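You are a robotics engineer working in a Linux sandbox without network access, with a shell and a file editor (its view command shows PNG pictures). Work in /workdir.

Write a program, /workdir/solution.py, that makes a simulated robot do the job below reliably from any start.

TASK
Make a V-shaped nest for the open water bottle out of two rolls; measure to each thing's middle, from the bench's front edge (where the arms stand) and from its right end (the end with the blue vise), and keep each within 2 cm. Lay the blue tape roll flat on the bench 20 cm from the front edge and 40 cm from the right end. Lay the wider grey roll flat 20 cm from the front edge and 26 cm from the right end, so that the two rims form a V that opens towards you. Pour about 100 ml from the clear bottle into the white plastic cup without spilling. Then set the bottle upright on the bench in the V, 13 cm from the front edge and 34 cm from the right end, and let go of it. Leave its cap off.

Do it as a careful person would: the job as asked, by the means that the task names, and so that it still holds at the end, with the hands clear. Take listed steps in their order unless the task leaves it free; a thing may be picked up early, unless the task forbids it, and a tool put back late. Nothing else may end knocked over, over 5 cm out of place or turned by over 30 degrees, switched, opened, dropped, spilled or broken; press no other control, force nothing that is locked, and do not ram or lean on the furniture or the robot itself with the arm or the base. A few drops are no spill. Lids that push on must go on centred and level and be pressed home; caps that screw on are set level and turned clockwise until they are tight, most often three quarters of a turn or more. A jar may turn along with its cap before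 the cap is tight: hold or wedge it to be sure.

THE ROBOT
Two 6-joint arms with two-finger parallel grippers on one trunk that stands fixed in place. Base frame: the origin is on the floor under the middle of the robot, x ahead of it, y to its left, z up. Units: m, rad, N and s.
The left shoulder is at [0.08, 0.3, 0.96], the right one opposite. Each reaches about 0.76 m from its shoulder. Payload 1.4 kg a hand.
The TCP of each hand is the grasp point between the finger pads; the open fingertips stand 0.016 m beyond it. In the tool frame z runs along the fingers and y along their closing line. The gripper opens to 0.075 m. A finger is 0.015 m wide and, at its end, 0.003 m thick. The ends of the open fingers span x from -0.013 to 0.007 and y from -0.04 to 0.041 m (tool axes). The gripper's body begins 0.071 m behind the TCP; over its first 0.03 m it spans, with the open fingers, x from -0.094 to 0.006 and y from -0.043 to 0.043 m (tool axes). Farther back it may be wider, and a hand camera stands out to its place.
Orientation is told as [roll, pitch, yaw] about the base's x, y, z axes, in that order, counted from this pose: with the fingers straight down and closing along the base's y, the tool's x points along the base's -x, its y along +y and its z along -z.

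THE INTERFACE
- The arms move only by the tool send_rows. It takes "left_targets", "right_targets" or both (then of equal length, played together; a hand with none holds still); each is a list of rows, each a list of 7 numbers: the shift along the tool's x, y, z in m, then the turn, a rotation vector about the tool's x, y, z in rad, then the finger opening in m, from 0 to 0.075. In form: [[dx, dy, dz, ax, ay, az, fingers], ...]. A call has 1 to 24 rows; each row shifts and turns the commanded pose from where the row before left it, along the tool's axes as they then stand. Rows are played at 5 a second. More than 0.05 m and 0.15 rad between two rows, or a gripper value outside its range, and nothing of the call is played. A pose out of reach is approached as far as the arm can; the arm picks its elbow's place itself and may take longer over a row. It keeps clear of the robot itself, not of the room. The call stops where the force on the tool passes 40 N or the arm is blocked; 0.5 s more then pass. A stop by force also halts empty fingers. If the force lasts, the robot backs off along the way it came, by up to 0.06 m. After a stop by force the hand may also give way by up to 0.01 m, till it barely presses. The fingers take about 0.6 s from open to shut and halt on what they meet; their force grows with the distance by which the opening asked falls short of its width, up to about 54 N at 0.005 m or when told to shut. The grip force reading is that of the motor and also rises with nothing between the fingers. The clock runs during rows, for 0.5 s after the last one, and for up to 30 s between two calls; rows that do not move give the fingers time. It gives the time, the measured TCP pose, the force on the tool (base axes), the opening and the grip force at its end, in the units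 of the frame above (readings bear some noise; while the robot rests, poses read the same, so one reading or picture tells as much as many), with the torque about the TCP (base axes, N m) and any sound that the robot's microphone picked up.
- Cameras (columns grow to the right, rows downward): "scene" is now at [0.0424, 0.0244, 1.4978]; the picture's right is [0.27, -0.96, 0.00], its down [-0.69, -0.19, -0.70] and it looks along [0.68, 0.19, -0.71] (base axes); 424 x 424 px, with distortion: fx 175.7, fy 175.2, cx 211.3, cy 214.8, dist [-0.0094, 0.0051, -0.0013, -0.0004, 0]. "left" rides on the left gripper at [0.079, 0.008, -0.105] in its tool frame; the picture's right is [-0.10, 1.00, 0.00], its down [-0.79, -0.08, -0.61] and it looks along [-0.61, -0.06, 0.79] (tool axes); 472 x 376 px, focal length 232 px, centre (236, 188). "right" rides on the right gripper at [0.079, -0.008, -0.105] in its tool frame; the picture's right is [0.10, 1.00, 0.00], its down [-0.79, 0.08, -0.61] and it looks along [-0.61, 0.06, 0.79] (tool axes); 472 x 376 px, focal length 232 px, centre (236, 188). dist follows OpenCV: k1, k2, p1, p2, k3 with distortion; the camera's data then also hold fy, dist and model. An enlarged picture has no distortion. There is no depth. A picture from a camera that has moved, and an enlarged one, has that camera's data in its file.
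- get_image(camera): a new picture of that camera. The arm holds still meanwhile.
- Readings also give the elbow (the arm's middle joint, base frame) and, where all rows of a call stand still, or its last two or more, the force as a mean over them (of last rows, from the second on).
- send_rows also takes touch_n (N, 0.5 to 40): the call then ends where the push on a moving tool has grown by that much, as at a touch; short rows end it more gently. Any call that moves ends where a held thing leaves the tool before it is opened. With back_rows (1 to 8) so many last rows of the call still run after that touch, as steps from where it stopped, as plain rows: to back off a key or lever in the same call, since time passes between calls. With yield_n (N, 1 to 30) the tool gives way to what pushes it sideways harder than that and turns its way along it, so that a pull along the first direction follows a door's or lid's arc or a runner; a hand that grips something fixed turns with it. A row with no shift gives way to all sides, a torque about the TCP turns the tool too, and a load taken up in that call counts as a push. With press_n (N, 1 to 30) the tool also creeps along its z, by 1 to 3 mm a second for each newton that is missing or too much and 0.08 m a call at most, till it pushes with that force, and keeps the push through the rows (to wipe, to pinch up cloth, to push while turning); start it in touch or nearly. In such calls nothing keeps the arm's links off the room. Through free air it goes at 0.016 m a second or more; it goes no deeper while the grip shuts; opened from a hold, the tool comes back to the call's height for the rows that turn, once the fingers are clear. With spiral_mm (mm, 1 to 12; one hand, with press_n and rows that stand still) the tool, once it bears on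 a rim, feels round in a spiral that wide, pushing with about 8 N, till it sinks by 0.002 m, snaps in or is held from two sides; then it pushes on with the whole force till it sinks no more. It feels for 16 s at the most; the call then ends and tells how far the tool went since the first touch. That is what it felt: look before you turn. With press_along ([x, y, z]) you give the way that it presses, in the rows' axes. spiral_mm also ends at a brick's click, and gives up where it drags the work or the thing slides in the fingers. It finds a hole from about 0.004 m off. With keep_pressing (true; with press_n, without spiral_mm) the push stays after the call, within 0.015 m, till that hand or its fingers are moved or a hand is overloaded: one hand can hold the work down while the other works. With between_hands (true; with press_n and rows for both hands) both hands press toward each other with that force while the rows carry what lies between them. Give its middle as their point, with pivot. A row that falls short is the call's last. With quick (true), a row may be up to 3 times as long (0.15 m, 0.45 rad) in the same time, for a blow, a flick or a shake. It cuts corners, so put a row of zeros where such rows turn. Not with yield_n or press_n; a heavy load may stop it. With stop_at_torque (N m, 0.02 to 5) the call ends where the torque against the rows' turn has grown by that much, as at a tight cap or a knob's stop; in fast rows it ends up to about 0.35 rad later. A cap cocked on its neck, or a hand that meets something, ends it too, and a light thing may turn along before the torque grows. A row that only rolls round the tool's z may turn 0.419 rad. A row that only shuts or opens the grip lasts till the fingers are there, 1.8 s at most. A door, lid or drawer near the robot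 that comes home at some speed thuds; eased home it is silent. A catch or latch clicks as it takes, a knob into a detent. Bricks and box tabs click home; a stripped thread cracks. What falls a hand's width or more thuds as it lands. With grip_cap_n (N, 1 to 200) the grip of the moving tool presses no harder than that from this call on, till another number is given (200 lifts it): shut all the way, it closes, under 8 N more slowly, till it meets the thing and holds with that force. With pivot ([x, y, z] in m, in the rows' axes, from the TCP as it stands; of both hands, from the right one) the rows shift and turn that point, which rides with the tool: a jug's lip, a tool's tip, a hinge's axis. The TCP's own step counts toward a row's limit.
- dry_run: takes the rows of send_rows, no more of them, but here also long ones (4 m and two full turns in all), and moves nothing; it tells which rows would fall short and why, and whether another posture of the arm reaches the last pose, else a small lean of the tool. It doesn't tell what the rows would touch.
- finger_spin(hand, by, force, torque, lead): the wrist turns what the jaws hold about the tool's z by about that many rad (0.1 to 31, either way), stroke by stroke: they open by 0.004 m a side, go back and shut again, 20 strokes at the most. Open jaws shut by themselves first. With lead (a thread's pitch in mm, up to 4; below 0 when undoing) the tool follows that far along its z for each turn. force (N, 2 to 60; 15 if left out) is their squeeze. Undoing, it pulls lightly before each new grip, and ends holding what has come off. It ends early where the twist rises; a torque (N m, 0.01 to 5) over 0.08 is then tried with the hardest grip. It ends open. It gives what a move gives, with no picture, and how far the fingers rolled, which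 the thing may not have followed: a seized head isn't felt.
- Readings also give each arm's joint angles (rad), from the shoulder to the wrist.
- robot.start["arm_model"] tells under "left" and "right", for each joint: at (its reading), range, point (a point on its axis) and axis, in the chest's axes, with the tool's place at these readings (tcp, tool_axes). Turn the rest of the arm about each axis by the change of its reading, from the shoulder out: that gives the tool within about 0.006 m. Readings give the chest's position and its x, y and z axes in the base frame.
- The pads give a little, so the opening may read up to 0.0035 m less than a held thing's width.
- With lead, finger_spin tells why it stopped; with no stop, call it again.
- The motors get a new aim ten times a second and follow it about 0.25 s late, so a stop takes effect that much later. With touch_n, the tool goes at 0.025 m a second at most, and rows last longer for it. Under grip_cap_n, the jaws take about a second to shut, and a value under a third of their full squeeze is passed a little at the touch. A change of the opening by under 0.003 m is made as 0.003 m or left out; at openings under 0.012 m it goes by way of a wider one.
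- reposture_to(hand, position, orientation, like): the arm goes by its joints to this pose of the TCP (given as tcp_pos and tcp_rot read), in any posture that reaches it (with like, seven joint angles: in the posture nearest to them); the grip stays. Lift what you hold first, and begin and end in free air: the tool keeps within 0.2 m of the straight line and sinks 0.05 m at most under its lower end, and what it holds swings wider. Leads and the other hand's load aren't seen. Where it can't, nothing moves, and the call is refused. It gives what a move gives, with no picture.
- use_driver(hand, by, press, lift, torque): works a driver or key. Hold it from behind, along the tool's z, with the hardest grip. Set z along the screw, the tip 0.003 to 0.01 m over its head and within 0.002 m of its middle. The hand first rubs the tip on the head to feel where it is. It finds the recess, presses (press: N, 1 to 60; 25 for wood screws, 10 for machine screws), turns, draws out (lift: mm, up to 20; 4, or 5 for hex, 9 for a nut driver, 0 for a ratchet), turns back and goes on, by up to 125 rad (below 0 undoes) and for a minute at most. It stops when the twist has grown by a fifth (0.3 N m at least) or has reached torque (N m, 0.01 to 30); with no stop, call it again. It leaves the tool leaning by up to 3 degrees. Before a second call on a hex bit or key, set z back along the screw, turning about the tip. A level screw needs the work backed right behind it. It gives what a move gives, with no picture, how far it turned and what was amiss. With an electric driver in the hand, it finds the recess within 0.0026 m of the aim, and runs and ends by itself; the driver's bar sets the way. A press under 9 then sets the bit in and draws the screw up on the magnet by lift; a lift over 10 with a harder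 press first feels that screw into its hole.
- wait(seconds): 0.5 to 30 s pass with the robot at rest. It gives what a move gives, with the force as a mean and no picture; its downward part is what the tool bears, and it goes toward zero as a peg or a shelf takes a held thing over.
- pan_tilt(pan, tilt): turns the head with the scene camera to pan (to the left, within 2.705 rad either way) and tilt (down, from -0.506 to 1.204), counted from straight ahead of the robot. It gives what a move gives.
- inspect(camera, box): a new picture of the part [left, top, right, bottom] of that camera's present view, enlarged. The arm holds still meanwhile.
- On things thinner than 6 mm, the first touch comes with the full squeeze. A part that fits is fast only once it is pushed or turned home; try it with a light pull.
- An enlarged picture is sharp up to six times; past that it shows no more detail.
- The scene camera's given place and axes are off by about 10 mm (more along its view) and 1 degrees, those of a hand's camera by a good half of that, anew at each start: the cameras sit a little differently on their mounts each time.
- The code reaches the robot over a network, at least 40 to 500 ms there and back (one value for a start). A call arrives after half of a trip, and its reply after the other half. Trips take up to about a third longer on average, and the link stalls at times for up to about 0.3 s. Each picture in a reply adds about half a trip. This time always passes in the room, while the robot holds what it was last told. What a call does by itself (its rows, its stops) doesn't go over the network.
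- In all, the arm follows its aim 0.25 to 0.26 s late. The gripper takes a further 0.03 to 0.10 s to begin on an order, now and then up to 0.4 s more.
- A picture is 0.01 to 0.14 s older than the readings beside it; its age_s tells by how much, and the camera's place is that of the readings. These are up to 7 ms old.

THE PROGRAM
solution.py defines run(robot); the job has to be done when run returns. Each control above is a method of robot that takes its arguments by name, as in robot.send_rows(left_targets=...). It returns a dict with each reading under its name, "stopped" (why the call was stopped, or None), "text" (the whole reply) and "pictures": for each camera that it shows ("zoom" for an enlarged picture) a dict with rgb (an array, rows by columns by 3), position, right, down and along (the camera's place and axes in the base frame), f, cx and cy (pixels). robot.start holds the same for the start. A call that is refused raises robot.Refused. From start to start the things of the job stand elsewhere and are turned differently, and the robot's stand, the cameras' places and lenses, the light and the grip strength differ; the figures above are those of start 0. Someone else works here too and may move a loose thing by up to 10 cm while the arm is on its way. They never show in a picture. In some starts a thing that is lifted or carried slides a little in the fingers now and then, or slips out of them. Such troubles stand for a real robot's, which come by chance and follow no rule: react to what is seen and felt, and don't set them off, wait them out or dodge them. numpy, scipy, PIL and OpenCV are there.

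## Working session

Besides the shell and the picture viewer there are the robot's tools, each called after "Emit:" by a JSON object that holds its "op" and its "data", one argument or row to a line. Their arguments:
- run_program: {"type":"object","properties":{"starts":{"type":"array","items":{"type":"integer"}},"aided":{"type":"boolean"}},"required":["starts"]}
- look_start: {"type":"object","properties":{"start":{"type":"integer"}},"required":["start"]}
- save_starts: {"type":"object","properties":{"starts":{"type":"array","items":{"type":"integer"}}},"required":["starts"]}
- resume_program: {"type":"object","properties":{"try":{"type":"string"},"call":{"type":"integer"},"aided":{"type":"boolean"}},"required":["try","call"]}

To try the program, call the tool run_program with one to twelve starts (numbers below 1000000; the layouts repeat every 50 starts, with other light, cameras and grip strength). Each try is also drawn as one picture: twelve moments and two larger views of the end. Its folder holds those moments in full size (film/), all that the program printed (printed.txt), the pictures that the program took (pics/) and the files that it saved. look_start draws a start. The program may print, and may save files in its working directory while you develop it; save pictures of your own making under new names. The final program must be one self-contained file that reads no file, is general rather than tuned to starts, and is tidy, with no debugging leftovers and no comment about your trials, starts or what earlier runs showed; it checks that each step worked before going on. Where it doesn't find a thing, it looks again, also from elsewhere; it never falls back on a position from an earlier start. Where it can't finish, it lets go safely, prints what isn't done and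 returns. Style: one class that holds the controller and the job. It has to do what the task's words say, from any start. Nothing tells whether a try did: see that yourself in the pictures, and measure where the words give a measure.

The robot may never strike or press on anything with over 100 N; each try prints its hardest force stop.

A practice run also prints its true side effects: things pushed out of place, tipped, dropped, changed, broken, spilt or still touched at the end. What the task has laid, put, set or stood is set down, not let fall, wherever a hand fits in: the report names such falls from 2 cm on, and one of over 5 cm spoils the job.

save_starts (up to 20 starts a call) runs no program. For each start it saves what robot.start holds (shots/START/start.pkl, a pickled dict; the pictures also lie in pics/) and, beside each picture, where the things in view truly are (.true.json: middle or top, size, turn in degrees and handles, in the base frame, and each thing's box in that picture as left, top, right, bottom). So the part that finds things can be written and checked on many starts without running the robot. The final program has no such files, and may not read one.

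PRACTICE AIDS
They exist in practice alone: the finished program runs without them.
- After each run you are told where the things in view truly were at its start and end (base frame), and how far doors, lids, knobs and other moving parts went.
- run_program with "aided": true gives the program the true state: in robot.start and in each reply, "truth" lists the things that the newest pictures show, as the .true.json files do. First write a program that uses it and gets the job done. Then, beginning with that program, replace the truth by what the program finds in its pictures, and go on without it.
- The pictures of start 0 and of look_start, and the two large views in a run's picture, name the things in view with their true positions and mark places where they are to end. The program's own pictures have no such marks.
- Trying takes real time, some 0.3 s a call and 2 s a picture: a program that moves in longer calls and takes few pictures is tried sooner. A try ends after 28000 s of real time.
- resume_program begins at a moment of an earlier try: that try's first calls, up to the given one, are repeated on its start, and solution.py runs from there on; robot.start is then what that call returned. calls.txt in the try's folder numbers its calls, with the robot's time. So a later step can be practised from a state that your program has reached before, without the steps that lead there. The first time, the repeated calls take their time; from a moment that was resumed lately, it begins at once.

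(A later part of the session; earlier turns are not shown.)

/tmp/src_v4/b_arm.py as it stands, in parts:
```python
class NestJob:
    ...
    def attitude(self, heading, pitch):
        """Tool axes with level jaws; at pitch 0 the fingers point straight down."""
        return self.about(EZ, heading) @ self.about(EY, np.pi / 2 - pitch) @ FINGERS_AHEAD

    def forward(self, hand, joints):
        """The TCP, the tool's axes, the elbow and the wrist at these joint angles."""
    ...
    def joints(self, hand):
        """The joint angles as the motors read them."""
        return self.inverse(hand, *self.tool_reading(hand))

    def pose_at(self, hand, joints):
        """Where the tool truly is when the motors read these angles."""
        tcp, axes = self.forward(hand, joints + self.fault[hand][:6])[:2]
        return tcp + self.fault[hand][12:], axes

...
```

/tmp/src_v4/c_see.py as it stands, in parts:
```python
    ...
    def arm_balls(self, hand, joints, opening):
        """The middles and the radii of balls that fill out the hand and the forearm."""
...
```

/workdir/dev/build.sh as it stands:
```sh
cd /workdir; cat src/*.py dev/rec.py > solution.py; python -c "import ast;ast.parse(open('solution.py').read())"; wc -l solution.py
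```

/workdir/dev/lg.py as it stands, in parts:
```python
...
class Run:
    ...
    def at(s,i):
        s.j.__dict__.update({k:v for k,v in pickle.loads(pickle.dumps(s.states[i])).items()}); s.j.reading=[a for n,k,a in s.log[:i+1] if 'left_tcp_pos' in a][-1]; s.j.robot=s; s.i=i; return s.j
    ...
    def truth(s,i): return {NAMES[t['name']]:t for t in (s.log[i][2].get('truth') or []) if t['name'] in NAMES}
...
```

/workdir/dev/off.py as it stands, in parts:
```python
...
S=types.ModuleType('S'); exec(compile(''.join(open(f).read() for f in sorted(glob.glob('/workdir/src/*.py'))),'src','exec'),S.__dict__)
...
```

Emit:
{"op": "resume_program", "data": {
  "try": "018_start301",
  "call": 47,
  "aided": true
}}

```text
start 301: the program ran to its end; ended at 119 s after 23 calls; force stops 0; side effects: water bottle is still touched; picture: runs/020_start301/film.png
truly, at the start (base frame, m): painter's tape roll middle [0.612, 0.301, 0.878], turned -86.0 degrees; main bench top top [0.55, 0.35, 0.86], turned -90.0 degrees; edge banding roll middle [0.573, -0.222, 0.871], turned -88.0 degrees; water bottle middle [0.483, 0.231, 0.966], turned 22.0 degrees; empty mixing cup middle [0.635, 0.147, 0.903], turned -10.0 degrees; moisture meter middle [0.72, -0.257, 0.874], turned -90.0 degrees; oak flooring sample middle [0.55, 0.52, 0.871], turned -90.0 degrees; main bench middle drawer middle [0.601, 0.35, 0.719], slid to 0.0 (shut 0.0, open 0.36); main bench right drawer middle [0.601, -0.077, 0.719], slid to 0.0 (shut 0.0, open 0.36); lid middle [0.65, 0.41, 0.866], turned -90.0 degrees; oak filler block middle [0.74, 0.41, 0.88], turned -90.0 degrees
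truly, at the end (base frame, m): painter's tape roll middle [0.612, 0.301, 0.878], turned -86.0 degrees; main bench top top [0.55, 0.35, 0.86], turned -90.0 degrees; edge banding roll middle [0.573, -0.222, 0.871], turned -88.0 degrees; water bottle middle [0.48, 0.227, 0.968], turned 23.0 degrees; empty mixing cup middle [0.635, 0.147, 0.903], turned -10.0 degrees; lid middle [0.65, 0.41, 0.866], turned -90.0 degrees; oak flooring sample middle [0.55, 0.52, 0.871], turned -90.0 degrees; oak filler block middle [0.74, 0.41, 0.88], turned -90.0 degrees; brass knob middle [0.84, 0.44, 0.875], turned -90.0 degrees; cedar offcut middle [0.875, 0.08, 0.872], turned -90.0 degrees; right cleat screw middle [0.74, 0.57, 0.913], slid to 0.0 (shut 0.0, open 0.02)
truly, parts that move: main bench middle drawer slides from 0 (shut) to 360 (open) mm: 0 at the start, 0 to 0 on the way, 0 at the end; main bench right drawer slides from 0 (shut) to 360 (open) mm: 0 at the start, 0 to 0 on the way, 0 at the end; right cleat screw slides from 0 (shut) to 20 (open) mm: 0 at the start, 0 to 0 on the way, 0 at the end
zero 97.1 0.9686 0.3 stops so far: 1 stopped in row 1 (right hand): the arm was blocked; the commanded pose is now the measured one
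up 5 98.2 0.9688 -1.6 stops so far: 1
up 10 99.3 0.9687 -4.8 stops so far: 1
up 15 100.4 0.969 -2.7 stops so far: 1
up 20 101.5 0.9694 -4.0 stops so far: 1
up 25 102.6 0.9693 -3.4 stops so far: 1
up 30 103.7 0.9697 -4.6 stops so far: 1
up 35 104.8 0.9705 -3.9 stops so far: 1
up 40 105.9 0.9709 -4.1 stops so far: 1
up 45 107.0 0.971 -5.4 stops so far: 1
up 50 107.9 0.971 -4.7 stops so far: 1
up 55 108.8 0.971 -5.2 stops so far: 1
up 60 109.7 0.971 -5.0 stops so far: 1
up 65 110.6 0.971 -5.6 stops so far: 1
up 70 111.5 0.971 -4.0 stops so far: 1
up 75 112.5 0.971 -4.1 stops so far: 1
up 80 113.4 0.971 -4.9 stops so far: 1
up 85 114.3 0.971 -4.7 stops so far: 1
up 90 115.2 0.971 -4.1 stops so far: 1
up 95 116.1 0.971 -4.9 stops so far: 1
up 100 117.0 0.971 -4.1 stops so far: 1
up 105 117.9 0.9713 -4.5 stops so far: 1
up 110 118.8 0.9711 -3.9 stops so far: 1
```

```bash
cd /workdir && cat > solution.py <<'EOF'
import numpy as np
def run(robot):
    def go(rows, tag, full=False):
        r = robot.send_rows(right_targets=[row+[0.0] for row in rows])
        t=r['text']
        print(tag, r['clock'], r['right_tcp_pos'][2], r['right_force'][2], r['right_joint angles'], [l for l in t.split('\n') if not l.startswith(('left_','right_','chest','clock'))] if full else '')
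        return r['stopped']
    Z=[0.0]*6; U=[-0.005,0,0,0,0,0]
    go([Z],'zero',True)
    go([[-0.04,0,0,0,0,0],Z],'up 40',True)
    for k in range(4):
        go([U,Z],'up %d'%(5*k+45),True)
    print(robot.dry_run(right_targets=[U+[0.0]])['text'][:600])
EOF
```

```text
(no output)
```

Emit:
{"op": "resume_program", "data": {
  "try": "018_start301",
  "call": 47,
  "aided": true
}}

```text
start 301: the program ran to its end; ended at 102 s after 7 calls; force stops 0; side effects: water bottle is still touched; picture: runs/021_start301/film.png
truly, at the start (base frame, m): painter's tape roll middle [0.612, 0.301, 0.878], turned -86.0 degrees; main bench top top [0.55, 0.35, 0.86], turned -90.0 degrees; edge banding roll middle [0.573, -0.222, 0.871], turned -88.0 degrees; water bottle middle [0.483, 0.231, 0.966], turned 22.0 degrees; empty mixing cup middle [0.635, 0.147, 0.903], turned -10.0 degrees; moisture meter middle [0.72, -0.257, 0.874], turned -90.0 degrees; oak flooring sample middle [0.55, 0.52, 0.871], turned -90.0 degrees; main bench middle drawer middle [0.601, 0.35, 0.719], slid to 0.0 (shut 0.0, open 0.36); main bench right drawer middle [0.601, -0.077, 0.719], slid to 0.0 (shut 0.0, open 0.36); lid middle [0.65, 0.41, 0.866], turned -90.0 degrees; oak filler block middle [0.74, 0.41, 0.88], turned -90.0 degrees
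truly, at the end (base frame, m): painter's tape roll middle [0.612, 0.301, 0.878], turned -86.0 degrees; main bench top top [0.55, 0.35, 0.86], turned -90.0 degrees; edge banding roll middle [0.573, -0.222, 0.871], turned -88.0 degrees; water bottle middle [0.48, 0.227, 0.969], turned 22.0 degrees; empty mixing cup middle [0.635, 0.147, 0.903], turned -10.0 degrees; lid middle [0.65, 0.41, 0.866], turned -90.0 degrees; oak flooring sample middle [0.55, 0.52, 0.871], turned -90.0 degrees; oak filler block middle [0.74, 0.41, 0.88], turned -90.0 degrees; brass knob middle [0.84, 0.44, 0.875], turned -90.0 degrees; cedar offcut middle [0.875, 0.08, 0.872], turned -90.0 degrees; right cleat screw middle [0.74, 0.57, 0.913], slid to 0.0 (shut 0.0, open 0.02)
truly, parts that move: main bench middle drawer slides from 0 (shut) to 360 (open) mm: 0 at the start, 0 to 0 on the way, 0 at the end; main bench right drawer slides from 0 (shut) to 360 (open) mm: 0 at the start, 0 to 0 on the way, 0 at the end; right cleat screw slides from 0 (shut) to 20 (open) mm: 0 at the start, 0 to 0 on the way, 0 at the end
zero 97.1 0.9686 0.3 [0.899, 0.801, 0.0, 1.339, -0.36, 1.576, -0.044] ["right joints allow a turn about the tool's z of: [2.094, -1.92]", 'stops so far: 1', 'stopped in row 1 (right hand): the arm was blocked; the commanded pose is now the measured one']
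up 40 98.2 0.9714 -5.0 [0.901, 0.801, 0.0, 1.237, -0.161, 1.576, -0.044] ["right joints allow a turn about the tool's z of: [2.094, -1.92]", 'stops so far: 1']
up 45 99.3 0.9716 -5.0 [0.901, 0.805, 0.0, 1.225, -0.143, 1.576, -0.044] ["right joints allow a turn about the tool's z of: [2.094, -1.92]", 'stops so far: 1']
up 50 100.2 0.9716 -4.6 [0.901, 0.805, 0.0, 1.225, -0.143, 1.576, -0.044] ['right hand out of reach, approached as far as the arm can: row 1 (row 1: the arm would meet the other arm; short by 0.005 m and 0.0 rad)', "right joints allow a turn about the tool's z of: [2.094, -1.92]", 'stops so far: 1']
up 55 101.1 0.9716 -4.9 [0.901, 0.805, 0.0, 1.225, -0.143, 1.576, -0.044] ['right hand out of reach, approached as far as the arm can: row 1 (row 1: the arm would meet the other arm; short by 0.005 m and 0.0 rad)', "right joints allow a turn about the tool's z of: [2.094, -1.92]", 'stops so far: 1']
up 60 102.0 0.9716 -4.9 [0.901, 0.805, 0.0, 1.225, -0.143, 1.576, -0.044] ['right hand out of reach, approached as far as the arm can: row 1 (row 1: the arm would meet the other arm; short by 0.005 m and 0.0 rad)', "right joints allow a turn about the tool's z of: [2.094, -1.92]", 'stops so far: 1']
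right hand would fall short: row 1 (row 1: the arm would meet the other arm; short by 0.005 m and 0.0 rad; no clear posture reaches the last pose from here; it does with the tool turned by [-0.017, -0.052, -0.262] rad about the base axes)
```

```bash
cd /workdir && cat > solution.py <<'EOF'
import numpy as np
def run(robot):
    def go(rows, tag):
        r = robot.send_rows(right_targets=[row+[0.0] for row in rows])
        t=r['text']
        print(tag, r['clock'], r['right_tcp_pos'][2], r['right_force'][2], [l[:70] for l in t.split('\n') if not l.startswith(('left_','right_','chest','clock','right joints','left joints','stops so'))])
        return r['stopped']
    Z=[0.0]*6; U=[-0.005,0,0,0,0,0]; T=[0,0.0003,0,0,0,0]; R=[0,0,0,0,0,0.004]; Rm=[0,0,0,0,0,-0.004]
    for tag,rows in (('1 roll',[R]),('1 roll',[Rm]),('1 tiny',[T]),('1 tiny',[T]),('3 tiny',[T]*3),('zero',[Z])):
        if go(rows,tag): break
    r=robot.reposture_to(hand='left',position=[0.3,0.35,1.25],orientation=[0,-0.6,0])
    for k in range(13):
        if go([[-0.035 if k==0 else -0.005,0,0,0,0,0],Z,Z],'up %d'%(5*k+35)): break
EOF
```

```text
(no output)
```

Emit:
{"op": "resume_program", "data": {
  "try": "018_start301",
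  "call": 47,
  "aided": true
}}

```text
start 301: the program crashed; ended at 97 s after 2 calls; force stops 0; side effects: water bottle is still touched; picture: runs/022_start301/film.png
truly, at the start (base frame, m): painter's tape roll middle [0.612, 0.301, 0.878], turned -86.0 degrees; main bench top top [0.55, 0.35, 0.86], turned -90.0 degrees; edge banding roll middle [0.573, -0.222, 0.871], turned -88.0 degrees; water bottle middle [0.483, 0.231, 0.966], turned 22.0 degrees; empty mixing cup middle [0.635, 0.147, 0.903], turned -10.0 degrees; moisture meter middle [0.72, -0.257, 0.874], turned -90.0 degrees; oak flooring sample middle [0.55, 0.52, 0.871], turned -90.0 degrees; main bench middle drawer middle [0.601, 0.35, 0.719], slid to 0.0 (shut 0.0, open 0.36); main bench right drawer middle [0.601, -0.077, 0.719], slid to 0.0 (shut 0.0, open 0.36); lid middle [0.65, 0.41, 0.866], turned -90.0 degrees; oak filler block middle [0.74, 0.41, 0.88], turned -90.0 degrees
truly, at the end (base frame, m): painter's tape roll middle [0.612, 0.301, 0.878], turned -86.0 degrees; main bench top top [0.55, 0.35, 0.86], turned -90.0 degrees; edge banding roll middle [0.573, -0.222, 0.871], turned -88.0 degrees; water bottle middle [0.482, 0.229, 0.967], turned 22.0 degrees; empty mixing cup middle [0.635, 0.147, 0.903], turned -10.0 degrees; lid middle [0.65, 0.41, 0.866], turned -90.0 degrees; oak flooring sample middle [0.55, 0.52, 0.871], turned -90.0 degrees; oak filler block middle [0.74, 0.41, 0.88], turned -90.0 degrees; brass knob middle [0.84, 0.44, 0.875], turned -90.0 degrees; cedar offcut middle [0.875, 0.08, 0.872], turned -90.0 degrees; right cleat screw middle [0.74, 0.57, 0.913], slid to 0.0 (shut 0.0, open 0.02)
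truly, parts that move: main bench middle drawer slides from 0 (shut) to 360 (open) mm: 0 at the start, 0 to 0 on the way, 0 at the end; main bench right drawer slides from 0 (shut) to 360 (open) mm: 0 at the start, 0 to 0 on the way, 0 at the end; right cleat screw slides from 0 (shut) to 20 (open) mm: 0 at the start, 0 to 0 on the way, 0 at the end
1 roll 97.1 0.9684 -0.1 ['stopped in row 1 (right hand): the arm was blocked; the commanded pose']
Traceback (most recent call last):
  File "solution.py", line 11, in run
    r=robot.reposture_to(hand='left',position=[0.3,0.35,1.25],orientation=[0,-0.6,0])
Refused: it found no way there; nothing moved
```

```bash
cd /workdir && cat > solution.py <<'EOF'
import numpy as np
def run(robot):
    def go(rows, tag):
        r = robot.send_rows(right_targets=[row+[0.0] for row in rows])
        t=r['text']
        print(tag, r['clock'], r['right_tcp_pos'][2], r['right_force'][2], [l[:70] for l in t.split('\n') if not l.startswith(('left_','right_','chest','clock','right joints','left joints','stops so'))])
        return r['stopped']
    Z=[0.0]*6
    go([Z],'zero')
    r=robot.send_rows(left_targets=[[0,0,-0.04,0,0,0,0]]*4)
    for k in range(13):
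        if go([[-0.035 if k==0 else -0.005,0,0,0,0,0],Z,Z,Z],'up %d'%(5*k+35)): break
        if go([Z,Z],' rest'): break
EOF
```

```text
(no output)
```

Emit:
{"op": "resume_program", "data": {
  "try": "018_start301",
  "call": 47,
  "aided": true
}}

```text
start 301: the program ran to its end; ended at 133 s after 28 calls; force stops 0; side effects: water bottle is still touched; picture: runs/023_start301/film.png
truly, at the start (base frame, m): painter's tape roll middle [0.612, 0.301, 0.878], turned -86.0 degrees; main bench top top [0.55, 0.35, 0.86], turned -90.0 degrees; edge banding roll middle [0.573, -0.222, 0.871], turned -88.0 degrees; water bottle middle [0.483, 0.231, 0.966], turned 22.0 degrees; empty mixing cup middle [0.635, 0.147, 0.903], turned -10.0 degrees; moisture meter middle [0.72, -0.257, 0.874], turned -90.0 degrees; oak flooring sample middle [0.55, 0.52, 0.871], turned -90.0 degrees; main bench middle drawer middle [0.601, 0.35, 0.719], slid to 0.0 (shut 0.0, open 0.36); main bench right drawer middle [0.601, -0.077, 0.719], slid to 0.0 (shut 0.0, open 0.36); lid middle [0.65, 0.41, 0.866], turned -90.0 degrees; oak filler block middle [0.74, 0.41, 0.88], turned -90.0 degrees
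truly, at the end (base frame, m): painter's tape roll middle [0.612, 0.301, 0.878], turned -86.0 degrees; main bench top top [0.55, 0.35, 0.86], turned -90.0 degrees; edge banding roll middle [0.573, -0.222, 0.871], turned -88.0 degrees; water bottle middle [0.486, 0.236, 1.008], turned 22.0 degrees; empty mixing cup middle [0.635, 0.147, 0.903], turned -10.0 degrees; lid middle [0.65, 0.41, 0.866], turned -90.0 degrees; oak flooring sample middle [0.55, 0.52, 0.871], turned -90.0 degrees; oak filler block middle [0.74, 0.41, 0.88], turned -90.0 degrees; brass knob middle [0.84, 0.44, 0.875], turned -90.0 degrees; right cleat screw middle [0.74, 0.57, 0.913], slid to 0.0 (shut 0.0, open 0.02); cedar offcut middle [0.875, 0.08, 0.872], turned -90.0 degrees
truly, parts that move: main bench middle drawer slides from 0 (shut) to 360 (open) mm: 0 at the start, 0 to 0 on the way, 0 at the end; main bench right drawer slides from 0 (shut) to 360 (open) mm: 0 at the start, 0 to 0 on the way, 0 at the end; right cleat screw slides from 0 (shut) to 20 (open) mm: 0 at the start, 0 to 0 on the way, 0 at the end
zero 97.1 0.9686 0.3 ['stopped in row 1 (right hand): the arm was blocked; the commanded pose']
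up 35 100.1 0.9711 -4.5 []
 rest 101.2 0.9711 -4.0 []
up 40 102.7 0.9715 -4.3 []
 rest 103.8 0.9715 -4.0 []
up 45 105.3 0.9717 -5.4 []
 rest 106.4 0.9717 -5.4 []
up 50 108.1 0.9721 -4.8 []
 rest 109.2 0.9721 -4.7 []
up 55 110.8 0.9737 -5.6 []
 rest 111.8 0.9737 -5.7 []
up 60 113.3 0.9776 -5.7 []
 rest 114.5 0.9776 -6.1 []
up 65 116.0 0.9826 -5.2 []
 rest 117.1 0.9827 -4.8 []
up 70 118.6 0.9868 -6.2 []
 rest 119.7 0.9868 -5.3 []
up 75 121.2 0.9931 -6.8 []
 rest 122.3 0.9932 -5.9 []
up 80 123.8 0.9977 -5.9 []
 rest 124.9 0.9977 -5.3 []
up 85 126.4 1.0008 -6.2 []
 rest 127.5 1.0008 -6.1 []
up 90 129.0 1.0077 -6.9 []
 rest 130.1 1.0077 -6.3 []
up 95 131.6 1.012 -6.6 []
 rest 132.7 1.012 -6.5 []
```

```bash
cd /workdir && sh dev/build.sh && export PYTHONPATH=dev:$PYTHONPATH; python - <<'EOF'
from lg import *
np.set_printoptions(precision=3,suppress=True,linewidth=170)
for run,ii in(('018:301',(43,45,46,47,137,138,139)),('018:230',(447,449)),('018:317',(512,))):
    R=Run(run)
    for i in ii:
        j=R.at(i); r=j.reading
        a,ra=j.arm_balls('left',j.joints('left'),.06); b,rb=j.arm_balls('right',j.joints('right'),.06)
        d=np.linalg.norm(a[:,None]-b,axis=2)-ra[:,None]-rb; k=np.unravel_index(d.argmin(),d.shape)
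        a2,_=j.arm_balls('left',j.command['left'],.06); b2,_=j.arm_balls('right',j.command['right'],.06)
        d2=np.linalg.norm(a2[:,None]-b2,axis=2)-ra[:,None]-rb
        h=j.grip.hand if j.grip else 'right'
        print(run,i,'dist %.3f cmd %.3f'%(d.min(),d2.min()),k,'F',r['left_force'],r['right_force'],'q',j.joints(h),'cmd-q',j.command[h]-j.joints(h),'FF',4*j.sag(h,j.joints(h)))
R=Run('018:301'); print([l for l in R.log[138][2]['text'].split('\n') if not l.startswith(('left_','right_','chest'))]); print(R.at(138).aim, R.j.joints('left'),R.j.joints('right'))
EOF
```

```text
1558 solution.py
018:301 43 dist 0.098 cmd 0.104 (np.int64(12), np.int64(35)) F [2.3, 1.1, 2.9] [-3.0, -3.3, 0.6] q [ 0.897  0.813  1.368 -0.444  0.002 -0.045] cmd-q [ 0.001  0.017 -0.014  0.006 -0.004 -0.002] FF [ 0.    -0.033 -0.023 -0.092 -0.    -0.001]
018:301 45 dist 0.093 cmd 0.054 (np.int64(12), np.int64(35)) F [1.1, -0.3, 1.6] [0.9, 1.0, -6.9] q [ 0.9    0.805  1.358 -0.416 -0.005 -0.044] cmd-q [ 0.001 -0.049 -0.051 -0.067 -0.003 -0.001] FF [ 0.    -0.033 -0.023 -0.092 -0.    -0.001]
018:301 46 dist 0.090 cmd 0.047 (np.int64(12), np.int64(35)) F [1.7, 0.5, 1.6] [0.0, 0.7, -7.7] q [ 0.899  0.801  1.35  -0.391 -0.006 -0.044] cmd-q [ 0.    -0.052 -0.056 -0.078 -0.003  0.001] FF [ 0.    -0.033 -0.023 -0.091 -0.    -0.001]
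018:301 47 dist 0.087 cmd 0.042 (np.int64(12), np.int64(35)) F [1.9, -0.9, 2.6] [-4.1, -4.0, -7.9] q [ 0.9    0.799  1.342 -0.38  -0.006 -0.044] cmd-q [-0.001 -0.055 -0.055 -0.096 -0.003  0.003] FF [ 0.    -0.033 -0.023 -0.091 -0.    -0.001]
018:301 137 dist 0.313 cmd 0.314 (np.int64(23), np.int64(11)) F [-1.2, -0.4, -2.0] [-5.1, -1.4, -6.4] q [ 0.314  0.195  0.94   1.046  0.001 -0.979] cmd-q [ 0.008  0.082 -0.133  0.073 -0.009 -0.014] FF [ 0.    -0.022 -0.019 -0.073 -0.008 -0.012]
018:301 138 dist 0.369 cmd 0.373 (np.int64(23), np.int64(39)) F [-0.9, -0.3, -1.9] [-7.4, -0.1, -2.7] q [ 0.228  0.683  0.701  0.77   0.394 -1.134] cmd-q [ 0.     0.081 -0.137  0.088 -0.003 -0.02 ] FF [ 0.    -0.029 -0.021 -0.077  0.006 -0.012]
018:301 139 dist 0.369 cmd 0.373 (np.int64(23), np.int64(39)) F [-0.5, -0.2, -1.1] [-0.1, -0.1, 0.3] q [ 0.229  0.68   0.704  0.767  0.393 -1.133] cmd-q [-0.001  0.084 -0.141  0.091 -0.003 -0.02 ] FF [ 0.    -0.029 -0.021 -0.077  0.006 -0.012]
018:230 447 dist 0.294 cmd 0.285 (np.int64(23), np.int64(11)) F [-3.3, 0.1, 1.5] [-3.7, -1.4, -1.0] q [ 0.087  0.55   1.838 -0.718 -0.292  0.032] cmd-q [-0.001  0.006 -0.006  0.013  0.005  0.001] FF [ 0.    -0.029 -0.022 -0.091 -0.002  0.   ]
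018:230 449 dist 0.292 cmd 0.265 (np.int64(23), np.int64(11)) F [-0.9, -0.2, -6.5] [-3.5, -2.2, -1.4] q [ 0.085  0.534  1.824 -0.671 -0.283  0.028] cmd-q [-0.    -0.054 -0.033 -0.075  0.002  0.003] FF [ 0.    -0.029 -0.022 -0.091 -0.002 -0.   ]
018:317 512 dist 0.250 cmd 0.238 (np.int64(41), np.int64(11)) F [1.4, 0.0, -5.6] [-0.4, -0.4, 0.2] q [-0.125  0.732  1.667 -0.823  0.043  1.588] cmd-q [-0.007 -0.044 -0.029 -0.112  0.003  0.035] FF [ 0.    -0.031 -0.022 -0.095  0.     0.018]
['clock: 251.0', "right joints allow a turn about the tool's z of: [0.349, -0.873]", 'stops so far: 1']
{'left': array([-0.42, -0.22,  1.06,  1.39,  0.41,  0.83]), 'right': array([ 0.231,  0.755,  0.573,  0.867,  0.387, -1.149])} [-0.419 -0.197  1.039  1.403  0.409  0.82 ] [ 0.228  0.683  0.701  0.77   0.394 -1.134]
```

```bash
cd /workdir && export PYTHONPATH=dev:$PYTHONPATH; cat > dev/t46.py <<'EOF'
# watcher's last measure minus the place found afterwards, and found minus goal
import glob,sys,re,numpy as np
for d in sorted(glob.glob('runs/%s_start*'%sys.argv[1])):
    s=d.split('start')[1]
    if len(sys.argv)>2 and s not in sys.argv[2:]: continue
    last=None; out=[]
    for l in open(d+'/notes.txt'):
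        w=l.split()
        if w[1] in('MOVE','POUR'): name='bottle' if w[1]=='POUR' else w[2]; last=None; n=0; st=None
        if w[1]=='station': st=w[2][0]+w[3]
        if w[1]=='watch' and w[2].startswith(name): last=np.array(eval(w[2].split('=')[1])); n+=1
        if w[1]=='TROUBLE': last=None
        if w[1]=='places' and last is not None:
            p=np.array(eval([x for x in w if x.startswith(name)][0].split('=')[1])); out.append('%s %s x%d %+.0f,%+.0f'%(name[0].upper(),st,n,*(last-p))); last=None
    print(s,' | '.join(out))
EOF
python dev/t46.py 018
```

```text
200 B r26625 x1 -3,-0 | C r10777 x2 -2,-1 | T r6585 x5 -2,-3 | T r22688 x2 -0,-3 | G l788 x5 -0,-0 | C r15360 x5 -6,-0 | T r25225 x5 +2,+2 | T r17002 x5 +2,+3 | C r9299 x3 -2,+7 | C r26857 x2 -5,-2 | T r28387 x5 +2,+3 | C r18053 x5 -5,-2 | C r11130 x5 -6,-1 | T r5970 x2 -3,-1 | T r27275 x1 -5,-1 | T r3793 x2 -6,-3 | T r6754 x5 -3,-1 | T r19435 x5 -3,-2 | T r13782 x1 -4,+0 | B r10322 x1 +0,+2
208 B r21559 x1 +1,+1 | T r14719 x1 -3,+0 | G l13785 x1 +1,+1 | B r9099 x1 -2,+1
209 B r21559 x1 +0,+1 | C r1 x2 +2,+2 | T r17447 x2 -3,-2 | C l18909 x1 -3,-3 | G l22359 x3 -8,-10 | B r29649 x1 -6,+0 | C r15060 x1 +4,+3
211 C r21507 x2 +2,+2 | T r3851 x1 -0,+2 | G l23199 x5 +0,+2 | C r26508 x2 -0,+4 | B r29491 x2 -4,-1
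230 B r28227 x1 -1,+2 | C r529 x5 -6,+17 | T r7298 x5 -3,-1 | G l26555 x3 -2,-1 | B r11789 x2 -2,+2
240 B r23187 x1 +2,+2 | C r6 x1 +2,+6 | T r15932 x1 -3,+0 | G l26555 x1 -2,-2 | C r28962 x2 +1,+3 | B r11819 x1 -2,-2
301 B r28227 x1 -2,+1 | T r7581 x2 -5,+11 | T r20300 x1 -1,-0 | G l27134 x2 -2,-0 | B r5373 x2 -2,+1
302 B r6 x3 +2,+3 | T r29518 x2 -2,+2 | G l3355 x1 +0,+1 | B r7945 x2 -1,-1
312 B r23187 x1 +6,-1 | C r22131 x1 -5,-4 | T r12470 x3 -1,-1 | G l23710 x1 +1,+2 | B r23135 x3 +1,-0
313 C r28110 x2 +2,-0 | B r1293 x1 -1,+0 | T r21119 x2 -0,-2 | G l17098 x2 +0,+1 | B r29284 x2 -2,+1
317 C r10091 x1 -1,-4 | B r1626 x1 -2,+2 | T r26646 x3 -3,+15 | G l7222 x1 -2,-0 | B r7215 x3 -3,+0
322 B r5523 x1 -1,+3 | C r110 x1 -0,+8 | T r1527 x2 +2,+0 | G l11028 x2 -7,-2 | C r22562 x2 +1,+0 | B r28782 x2 -1,+3
```

```bash
cd /workdir && export PYTHONPATH=dev:$PYTHONPATH; cat > dev/t47.py <<'EOF'
# bottle lifts: lag after the lift and in the first carry, joint gaps in newtons
from lg import *
import glob
np.set_printoptions(precision=1,suppress=True,linewidth=170)
for d in sorted(sum([glob.glob('runs/%s_start*'%a) for a in sys.argv[1:]],[])):
    R=Run(d); was=0
    for i in range(1,len(R.log)):
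        st=R.states[i]; g=st['grip']
        load=st['load'][g.hand] if g is not None and g.name=='bottle' else 0
        if load and not was and R.log[i-2][0]=='send_rows' and 'grip_cap_n' in R.log[i-2][1]:
            h=g.hand; o=[]; N=[]
            for k in range(i,i+14):
                if R.log[k][0]!='send_rows': continue
                if not R.states[k]['load'][h] or R.log[k][2]['stopped']: o.append('STOP'); break
                j=R.at(k); q=j.joints(h); gap=j.command[h]-q
                o.append('%+.0f/%.0f'%(j.lag(h)[2]*1e3,1e3*np.linalg.norm(j.forward(h,j.command[h])[0]-j.forward(h,q)[0]))); N.append(gap[1:4]/j.sag(h,q)[1:4])
            print(d[-3:],i,h[0],'r%.2f p%d'%(np.linalg.norm(R.at(i).place['bottle']-S.BASE[h][:2]),np.degrees(g.pitch)),' '.join(o[:7]),'first',N[0] if N else '','last',N[-1] if N else '')
        was=load
EOF
python dev/t47.py 018
```

```text
200 42 l r0.49 p80 -2/53 +3/41 +0/42 -1/44 -0/44 +0/44 -1/45 first [6.6 6.2 3.4] last [1.6 3.6 3.7]
200 1603 l r0.54 p80 -7/65 -0/64 +0/58 +1/56 -1/57 +3/51 +1/51 first [ 6.6 11.2  2.7] last [ 2.3 12.2  2.4]
208 41 l r0.50 p80 -3/53 -6/50 -2/50 +2/45 -2/47 +3/42 -2/47 first [7.  6.3 3.4] last [2.2 7.9 4.2]
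208 222 l r0.52 p80 -4/51 +0/50 -1/44 +2/41 -3/45 +0/42 -1/44 first [4.6 9.1 3.6] last [1.8 7.7 3.7]
209 42 l r0.48 p80 -4/54 -0/54 -2/48 -0/48 -0/49 +2/46 -0/47 first [6.3 7.4 3.6] last [2.9 3.  4.2]
209 362 l r0.51 p80 -6/57 +1/55 +2/49 +1/49 +4/46 -0/47 +1/46 first [7.4 7.1 3.4] last [2.1 7.  4. ]
211 330 l r0.49 p80 -7/57 -5/61 -2/62 +2/50 -1/54 +2/51 +2/47 first [5.8 7.3 4.3] last [1.9 7.3 4.3]
230 41 l r0.49 p80 STOP first  last 
230 81 l r0.49 p73 -6/54 -1/53 +2/43 +0/44 +0/45 +2/44 +2/45 first [7.4 5.5 4. ] last [2.6 3.4 4.2]
230 405 l r0.59 p80 -9/65 -1/64 STOP first [7.9 5.5 3.4] last [7.4 5.2 3.8]
230 449 l r0.61 p80 -9/64 STOP first [7.5 6.  3.3] last [7.5 6.  3.3]
230 495 l r0.60 p73 -6/57 -1/57 +6/41 +3/41 +1/40 +3/40 +1/40 first [6.  7.  2.5] last [1.2 6.9 2.6]
240 41 l r0.49 p80 -7/58 -3/60 -1/52 +2/49 -2/51 -0/50 +1/50 first [6.9 7.5 3.7] last [2.3 7.7 4. ]
240 372 l r0.58 p80 -10/66 -3/67 -3/60 -1/60 -1/61 +1/56 -0/56 first [6.9 7.7 3.4] last [2.1 3.  5.2]
301 45 r r0.69 p80 -10/73 -9/80 -7/86 STOP first [5.9 8.7 2.9] last [6.8 9.4 4.2]
301 95 l r0.43 p73 -8/59 -5/63 -1/63 -1/53 -1/54 +0/57 +2/56 first [6.1 8.4 4.9] last [2.4 8.9 5. ]
301 422 l r0.44 p80 -9/58 +0/56 -2/52 -4/57 -4/56 +0/56 -2/59 first [ 2.1 10.3  5. ] last [ 0.9 11.7  4.3]
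302 42 l r0.38 p80 +0/30 +1/22 +1/28 +1/28 +1/28 -1/29 +2/27 first [5.9 7.  2.9] last [2.1 2.7 4.2]
302 256 l r0.48 p80 -1/49 -2/45 +3/42 +2/41 +1/41 -0/41 +3/38 first [5.7 6.9 3.4] last [1.9 5.8 3.7]
312 41 l r0.54 p80 -5/58 -2/59 +1/50 +2/47 +0/48 +0/47 -0/47 first [6.  8.  3.2] last [6.6 4.  3.5]
312 296 l r0.50 p80 -2/52 -1/45 +2/44 +1/44 +3/45 +1/46 +0/47 first [6.6 6.1 3.3] last [2.  7.  3.1]
313 105 l r0.46 p66 -9/56 -2/57 +1/43 +1/40 -3/43 -3/43 -3/46 first [7.8 8.7 3.2] last [2.8 8.3 5. ]
313 299 l r0.41 p80 -6/44 -2/45 -1/43 +1/43 -2/43 -2/46 +0/44 first [8.2 7.1 3.7] last [3.3 7.9 4.2]
317 97 l r0.46 p80 STOP first  last 
317 145 l r0.45 p73 +19/24 +18/9 +17/8 +17/15 STOP first [2.7 3.4 1.8] last [-3.7 -1.3 -0.6]
317 193 l r0.45 p73 -3/48 -1/40 -3/43 -3/44 +4/41 +2/43 +2/43 first [6.2 5.9 3.9] last [2.5 2.9 3.9]
317 457 l r0.57 p80 -6/59 +0/58 +5/43 +2/44 +1/44 -0/47 +0/48 first [6.9 4.9 3.9] last [6.2 3.5 4.5]
317 560 l r0.65 p80 -7/65 +3/61 +4/54 +0/60 +3/54 +7/40 +1/40 first [6.8 5.  3.4] last [1.7 2.8 4.1]
322 71 l r0.42 p73 -7/53 -4/56 -1/57 +4/49 +0/49 +1/46 -1/49 first [7.1 6.4 4.6] last [3.4 6.  4.7]
322 395 l r0.54 p80 -11/62 -4/63 -5/58 +0/55 -1/57 +0/54 +0/50 first [7.9 5.9 4. ] last [6.9 2.8 4.8]
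```

```bash
cd /workdir && export PYTHONPATH=dev:$PYTHONPATH; cat > dev/t48.py <<'EOF'
# friction per joint against lever arm, from calls in which a joint moved steadily to its end
from lg import *
import glob
np.set_printoptions(precision=2,suppress=True,linewidth=170)
D=[]
for d in sorted(glob.glob('runs/018_start*')):
    if d[-3:] in('301','317','230'): continue
    R=Run(d); j=R.j; prev=None
    for i,(n,k,r) in enumerate(R.log):
        if n=='send_rows' and i>1 and not r['stopped']:
            st=R.states[i]
            for h in S.HANDS:
                if h+'_targets' in k and 3<=len(k[h+'_targets'])<24 and not np.any(k[h+'_targets'][-1][:6]):
                    j.reading=prev; q0=j.joints(h); j.reading=r; q=j.joints(h); c=st['command'][h]; c0=R.states[i-1]['command'][h]
                    held=st['grip'] is not None and st['grip'].hand==h and not st['opening'][h]
                    if held and not st['load'][h]: continue
                    sag=j.sag(h,q); gap=c-q-st['load'][h]*sag
                    for a in range(6):
                        if .012<abs(q[a]-q0[a])<.25 and (q[a]-q0[a])*(c[a]-c0[a])>0: D.append((int(d[-3:])*2+(h=='left'),a,np.sign(q[a]-q0[a]),abs(sag[a]*S.STIFFNESS[a]),np.degrees(gap[a]),st['load'][h]))
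        if 'left_tcp_pos' in r: prev=r
D=np.array(D)
for a in range(6):
    E=D[(D[:,1]==a)&(D[:,5]<2)]; edges=np.quantile(E[:,3],[0,.15,.4,.7,.9,1])
    print(a,' | '.join('L%.2f +%.2f %.2f'%(np.median(F[:,3]),np.median(F[F[:,2]>0,4]),np.median(F[F[:,2]<0,4])) for lo,hi in zip(edges,edges[1:]) for F in [E[(E[:,3]>=lo)&(E[:,3]<=hi)]]))
    E=D[(D[:,1]==a)&(D[:,5]>2)]; print('   bottle L%.2f +%.2f %.2f'%(np.median(E[:,3]),np.median(E[E[:,2]>0,4]),np.median(E[E[:,2]<0,4])))
    E=D[(D[:,1]==a)&(D[:,5]<2)]; print('   per arm',np.array([(np.median(F[F[:,2]>0,4])-np.median(F[F[:,2]<0,4]))/2 for u in np.unique(E[:,0]) for F in [E[E[:,0]==u]] if (F[:,2]>0).sum()>3 and (F[:,2]<0).sum()>3]))
EOF
python dev/t48.py 2>&1 | grep -v Warn
```

```text
0 L0.00 +0.22 -0.18 | L0.00 +0.22 -0.18 | L0.00 +0.22 -0.18 | L0.00 +0.22 -0.18 | L0.00 +0.22 -0.18
   bottle L0.00 +0.16 -0.20
   per arm [0.18 0.23 0.3  0.11 0.29 0.22 0.26 0.22 0.22 0.16 0.18 0.18 0.22 0.19 0.24 0.17 0.17 0.18]
1 L0.23 +0.49 -0.09 | L0.24 +0.31 -0.30 | L0.48 +0.60 -0.69 | L0.55 +0.91 -0.74 | L0.61 +0.68 -0.56
   bottle L0.49 +0.72 -0.71
   per arm [0.39 0.67 0.39 0.53 0.38 0.66 0.63 0.62 0.33 0.68 0.31 0.47 0.62 0.61 0.32 0.58 0.6 ]
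2 L0.29 +-0.34 -0.40 | L0.35 +-0.30 -1.17 | L0.38 +0.06 -0.87 | L0.41 +0.04 -0.88 | L0.43 +0.14 -0.83
   bottle L0.43 +0.30 -0.81
   per arm [0.34 0.39 0.39 0.57 0.49 0.46 0.33 0.55 0.3  0.43 0.21 0.33 0.25 0.53 0.4  0.52 0.23 0.36]
3 L0.11 +1.09 0.26 | L0.13 +0.46 -0.08 | L0.15 +0.44 -0.22 | L0.17 +0.67 -0.07 | L0.23 +0.56 -0.53
   bottle L0.22 +1.01 -0.13
   per arm [0.2  0.35 0.29 0.56 0.4  0.43 0.37 0.51 0.37 0.36 0.36 0.31 0.2  0.3  0.36 0.35 0.3  0.41]
4 L0.01 +0.21 -0.35 | L0.01 +0.15 -0.19 | L0.03 +0.46 -0.44 | L0.06 +0.29 -0.23 | L0.06 +-0.20 0.00
   bottle L0.01 +0.46 -0.15
   per arm [0.28 0.32 0.31 0.18 0.2  0.41 0.28 0.35 0.19 0.17 0.44]
5 L0.00 +0.35 -0.32 | L0.00 +0.37 -0.28 | L0.00 +0.27 -0.26 | L0.01 +0.28 -0.30 | L0.03 +0.19 -0.35
   bottle L0.04 +0.86 -0.24
   per arm [0.37 0.13 0.37 0.39 0.32 0.3  0.13 0.16 0.45]
```

```bash
cd /workdir && export PYTHONPATH=dev:$PYTHONPATH; cat > dev/t49.py <<'EOF'
# pours: true mouth against the cup's middle, and the gauge's course
from lg import *
import glob
np.set_printoptions(precision=0,suppress=True,linewidth=170)
for d in sorted(glob.glob('runs/%s_start*'%sys.argv[1])):
    R=Run(d); seq=[]; m=None
    for l in open(d+'/notes.txt'):
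        w=l.split(); i=int(w[0])
        if w[1]=='tilt':
            ml=float(w[-2]); T=R.truth(i)
            if ml>0 or not seq: 
                if ml>0: seq.append('%s:%.0f'%(w[2],ml))
            if ml>0 and 'bottle' in T and 'cup' in T:
                j=R.at(i); h=j.grip.hand; p,A=j.pose_at(h,j.joints(h)); up=A@j.attitude(0.0,j.grip.pitch)[2]
                c=np.array(T['bottle']['centre']); mouth=c+.1065*up; e=mouth-T['cup']['centre']; u=up[:2]/np.linalg.norm(up[:2])
                m='along %+.0f across %+.0f over rim %.0f tilt %d slide %+.0f'%(e[:2]@u*1e3,np.cross(np.append(u,0),e)[2]*1e3,(e[2]-.0425)*1e3,T['bottle']['tilt'],((c-p)@up-(.1065-j.grip.offset[2]))*1e3)
        if w[1]=='poured': print(d[-3:],' '.join(seq),'=',w[2],'|',m); seq=[]
EOF
python dev/t49.py 018
```

```text
200 84:45 85.2:73 85.87:89 86.17:100 = 102.3 | along -22 across -6 over rim 81 tilt 86 slide -6
208 80:19 81.2:43 82.4:65 83.28:84 83.69:91 83.99:95 = 96.02 | along -14 across -8 over rim 80 tilt 84 slide +1
209 82:76 82.59:77 83.16:98 = 101.3 | along -15 across -4 over rim 81 tilt 85 slide -1
211 80:21 81.2:51 82.4:75 83.02:80 83.51:96 = 96.02 | along -14 across -7 over rim 76 tilt 83 slide +10
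230 82:65 82.88:89 83.18:103 = 105.1 | along -18 across -10 over rim 67 tilt 84 slide +1
240 80:52 81.2:90 81.5:90 81.8:101 = 103.4 | along -13 across -10 over rim 82 tilt 82 slide +3
301 76:21 77.2:30 78.4:56 79.51:84 79.92:85 80.3:100 = 101.6 | along -12 across -5 over rim 81 tilt 81 slide +9
302 84:50 85.2:67 86.03:90 86.33:101 = 105.5 | along -10 across -10 over rim 76 tilt 87 slide +9
312 84:61 84.98:76 85.57:87 85.91:99 = 99.16 | along -7 across -10 over rim 79 tilt 86 slide +13
313 78:50 79.2:70 79.95:71 80.67:102 = 103 | along -11 across -13 over rim 74 tilt 81 slide +6
317 82:29 57.2:29 58.4:29 59.6:29 60.8:29 62:29 63.2:29 64.4:29 65.6:29 66.8:29 68:29 69.2:29 70.4:29 71.6:29 72.8:29 74:29 75.2:29 76.4:29 77.6:29 78.8:29 80:29 81.2:29 82.4:29 83.6:57 84.68:84 85.09:99 = 102 | along -20 across -11 over rim 78 tilt 85 slide -4
322 78:31 79.2:49 80.4:69 81.17:90 81.47:91 81.77:95 = 97.07 | along -20 across -8 over rim 80 tilt 81 slide -4
```

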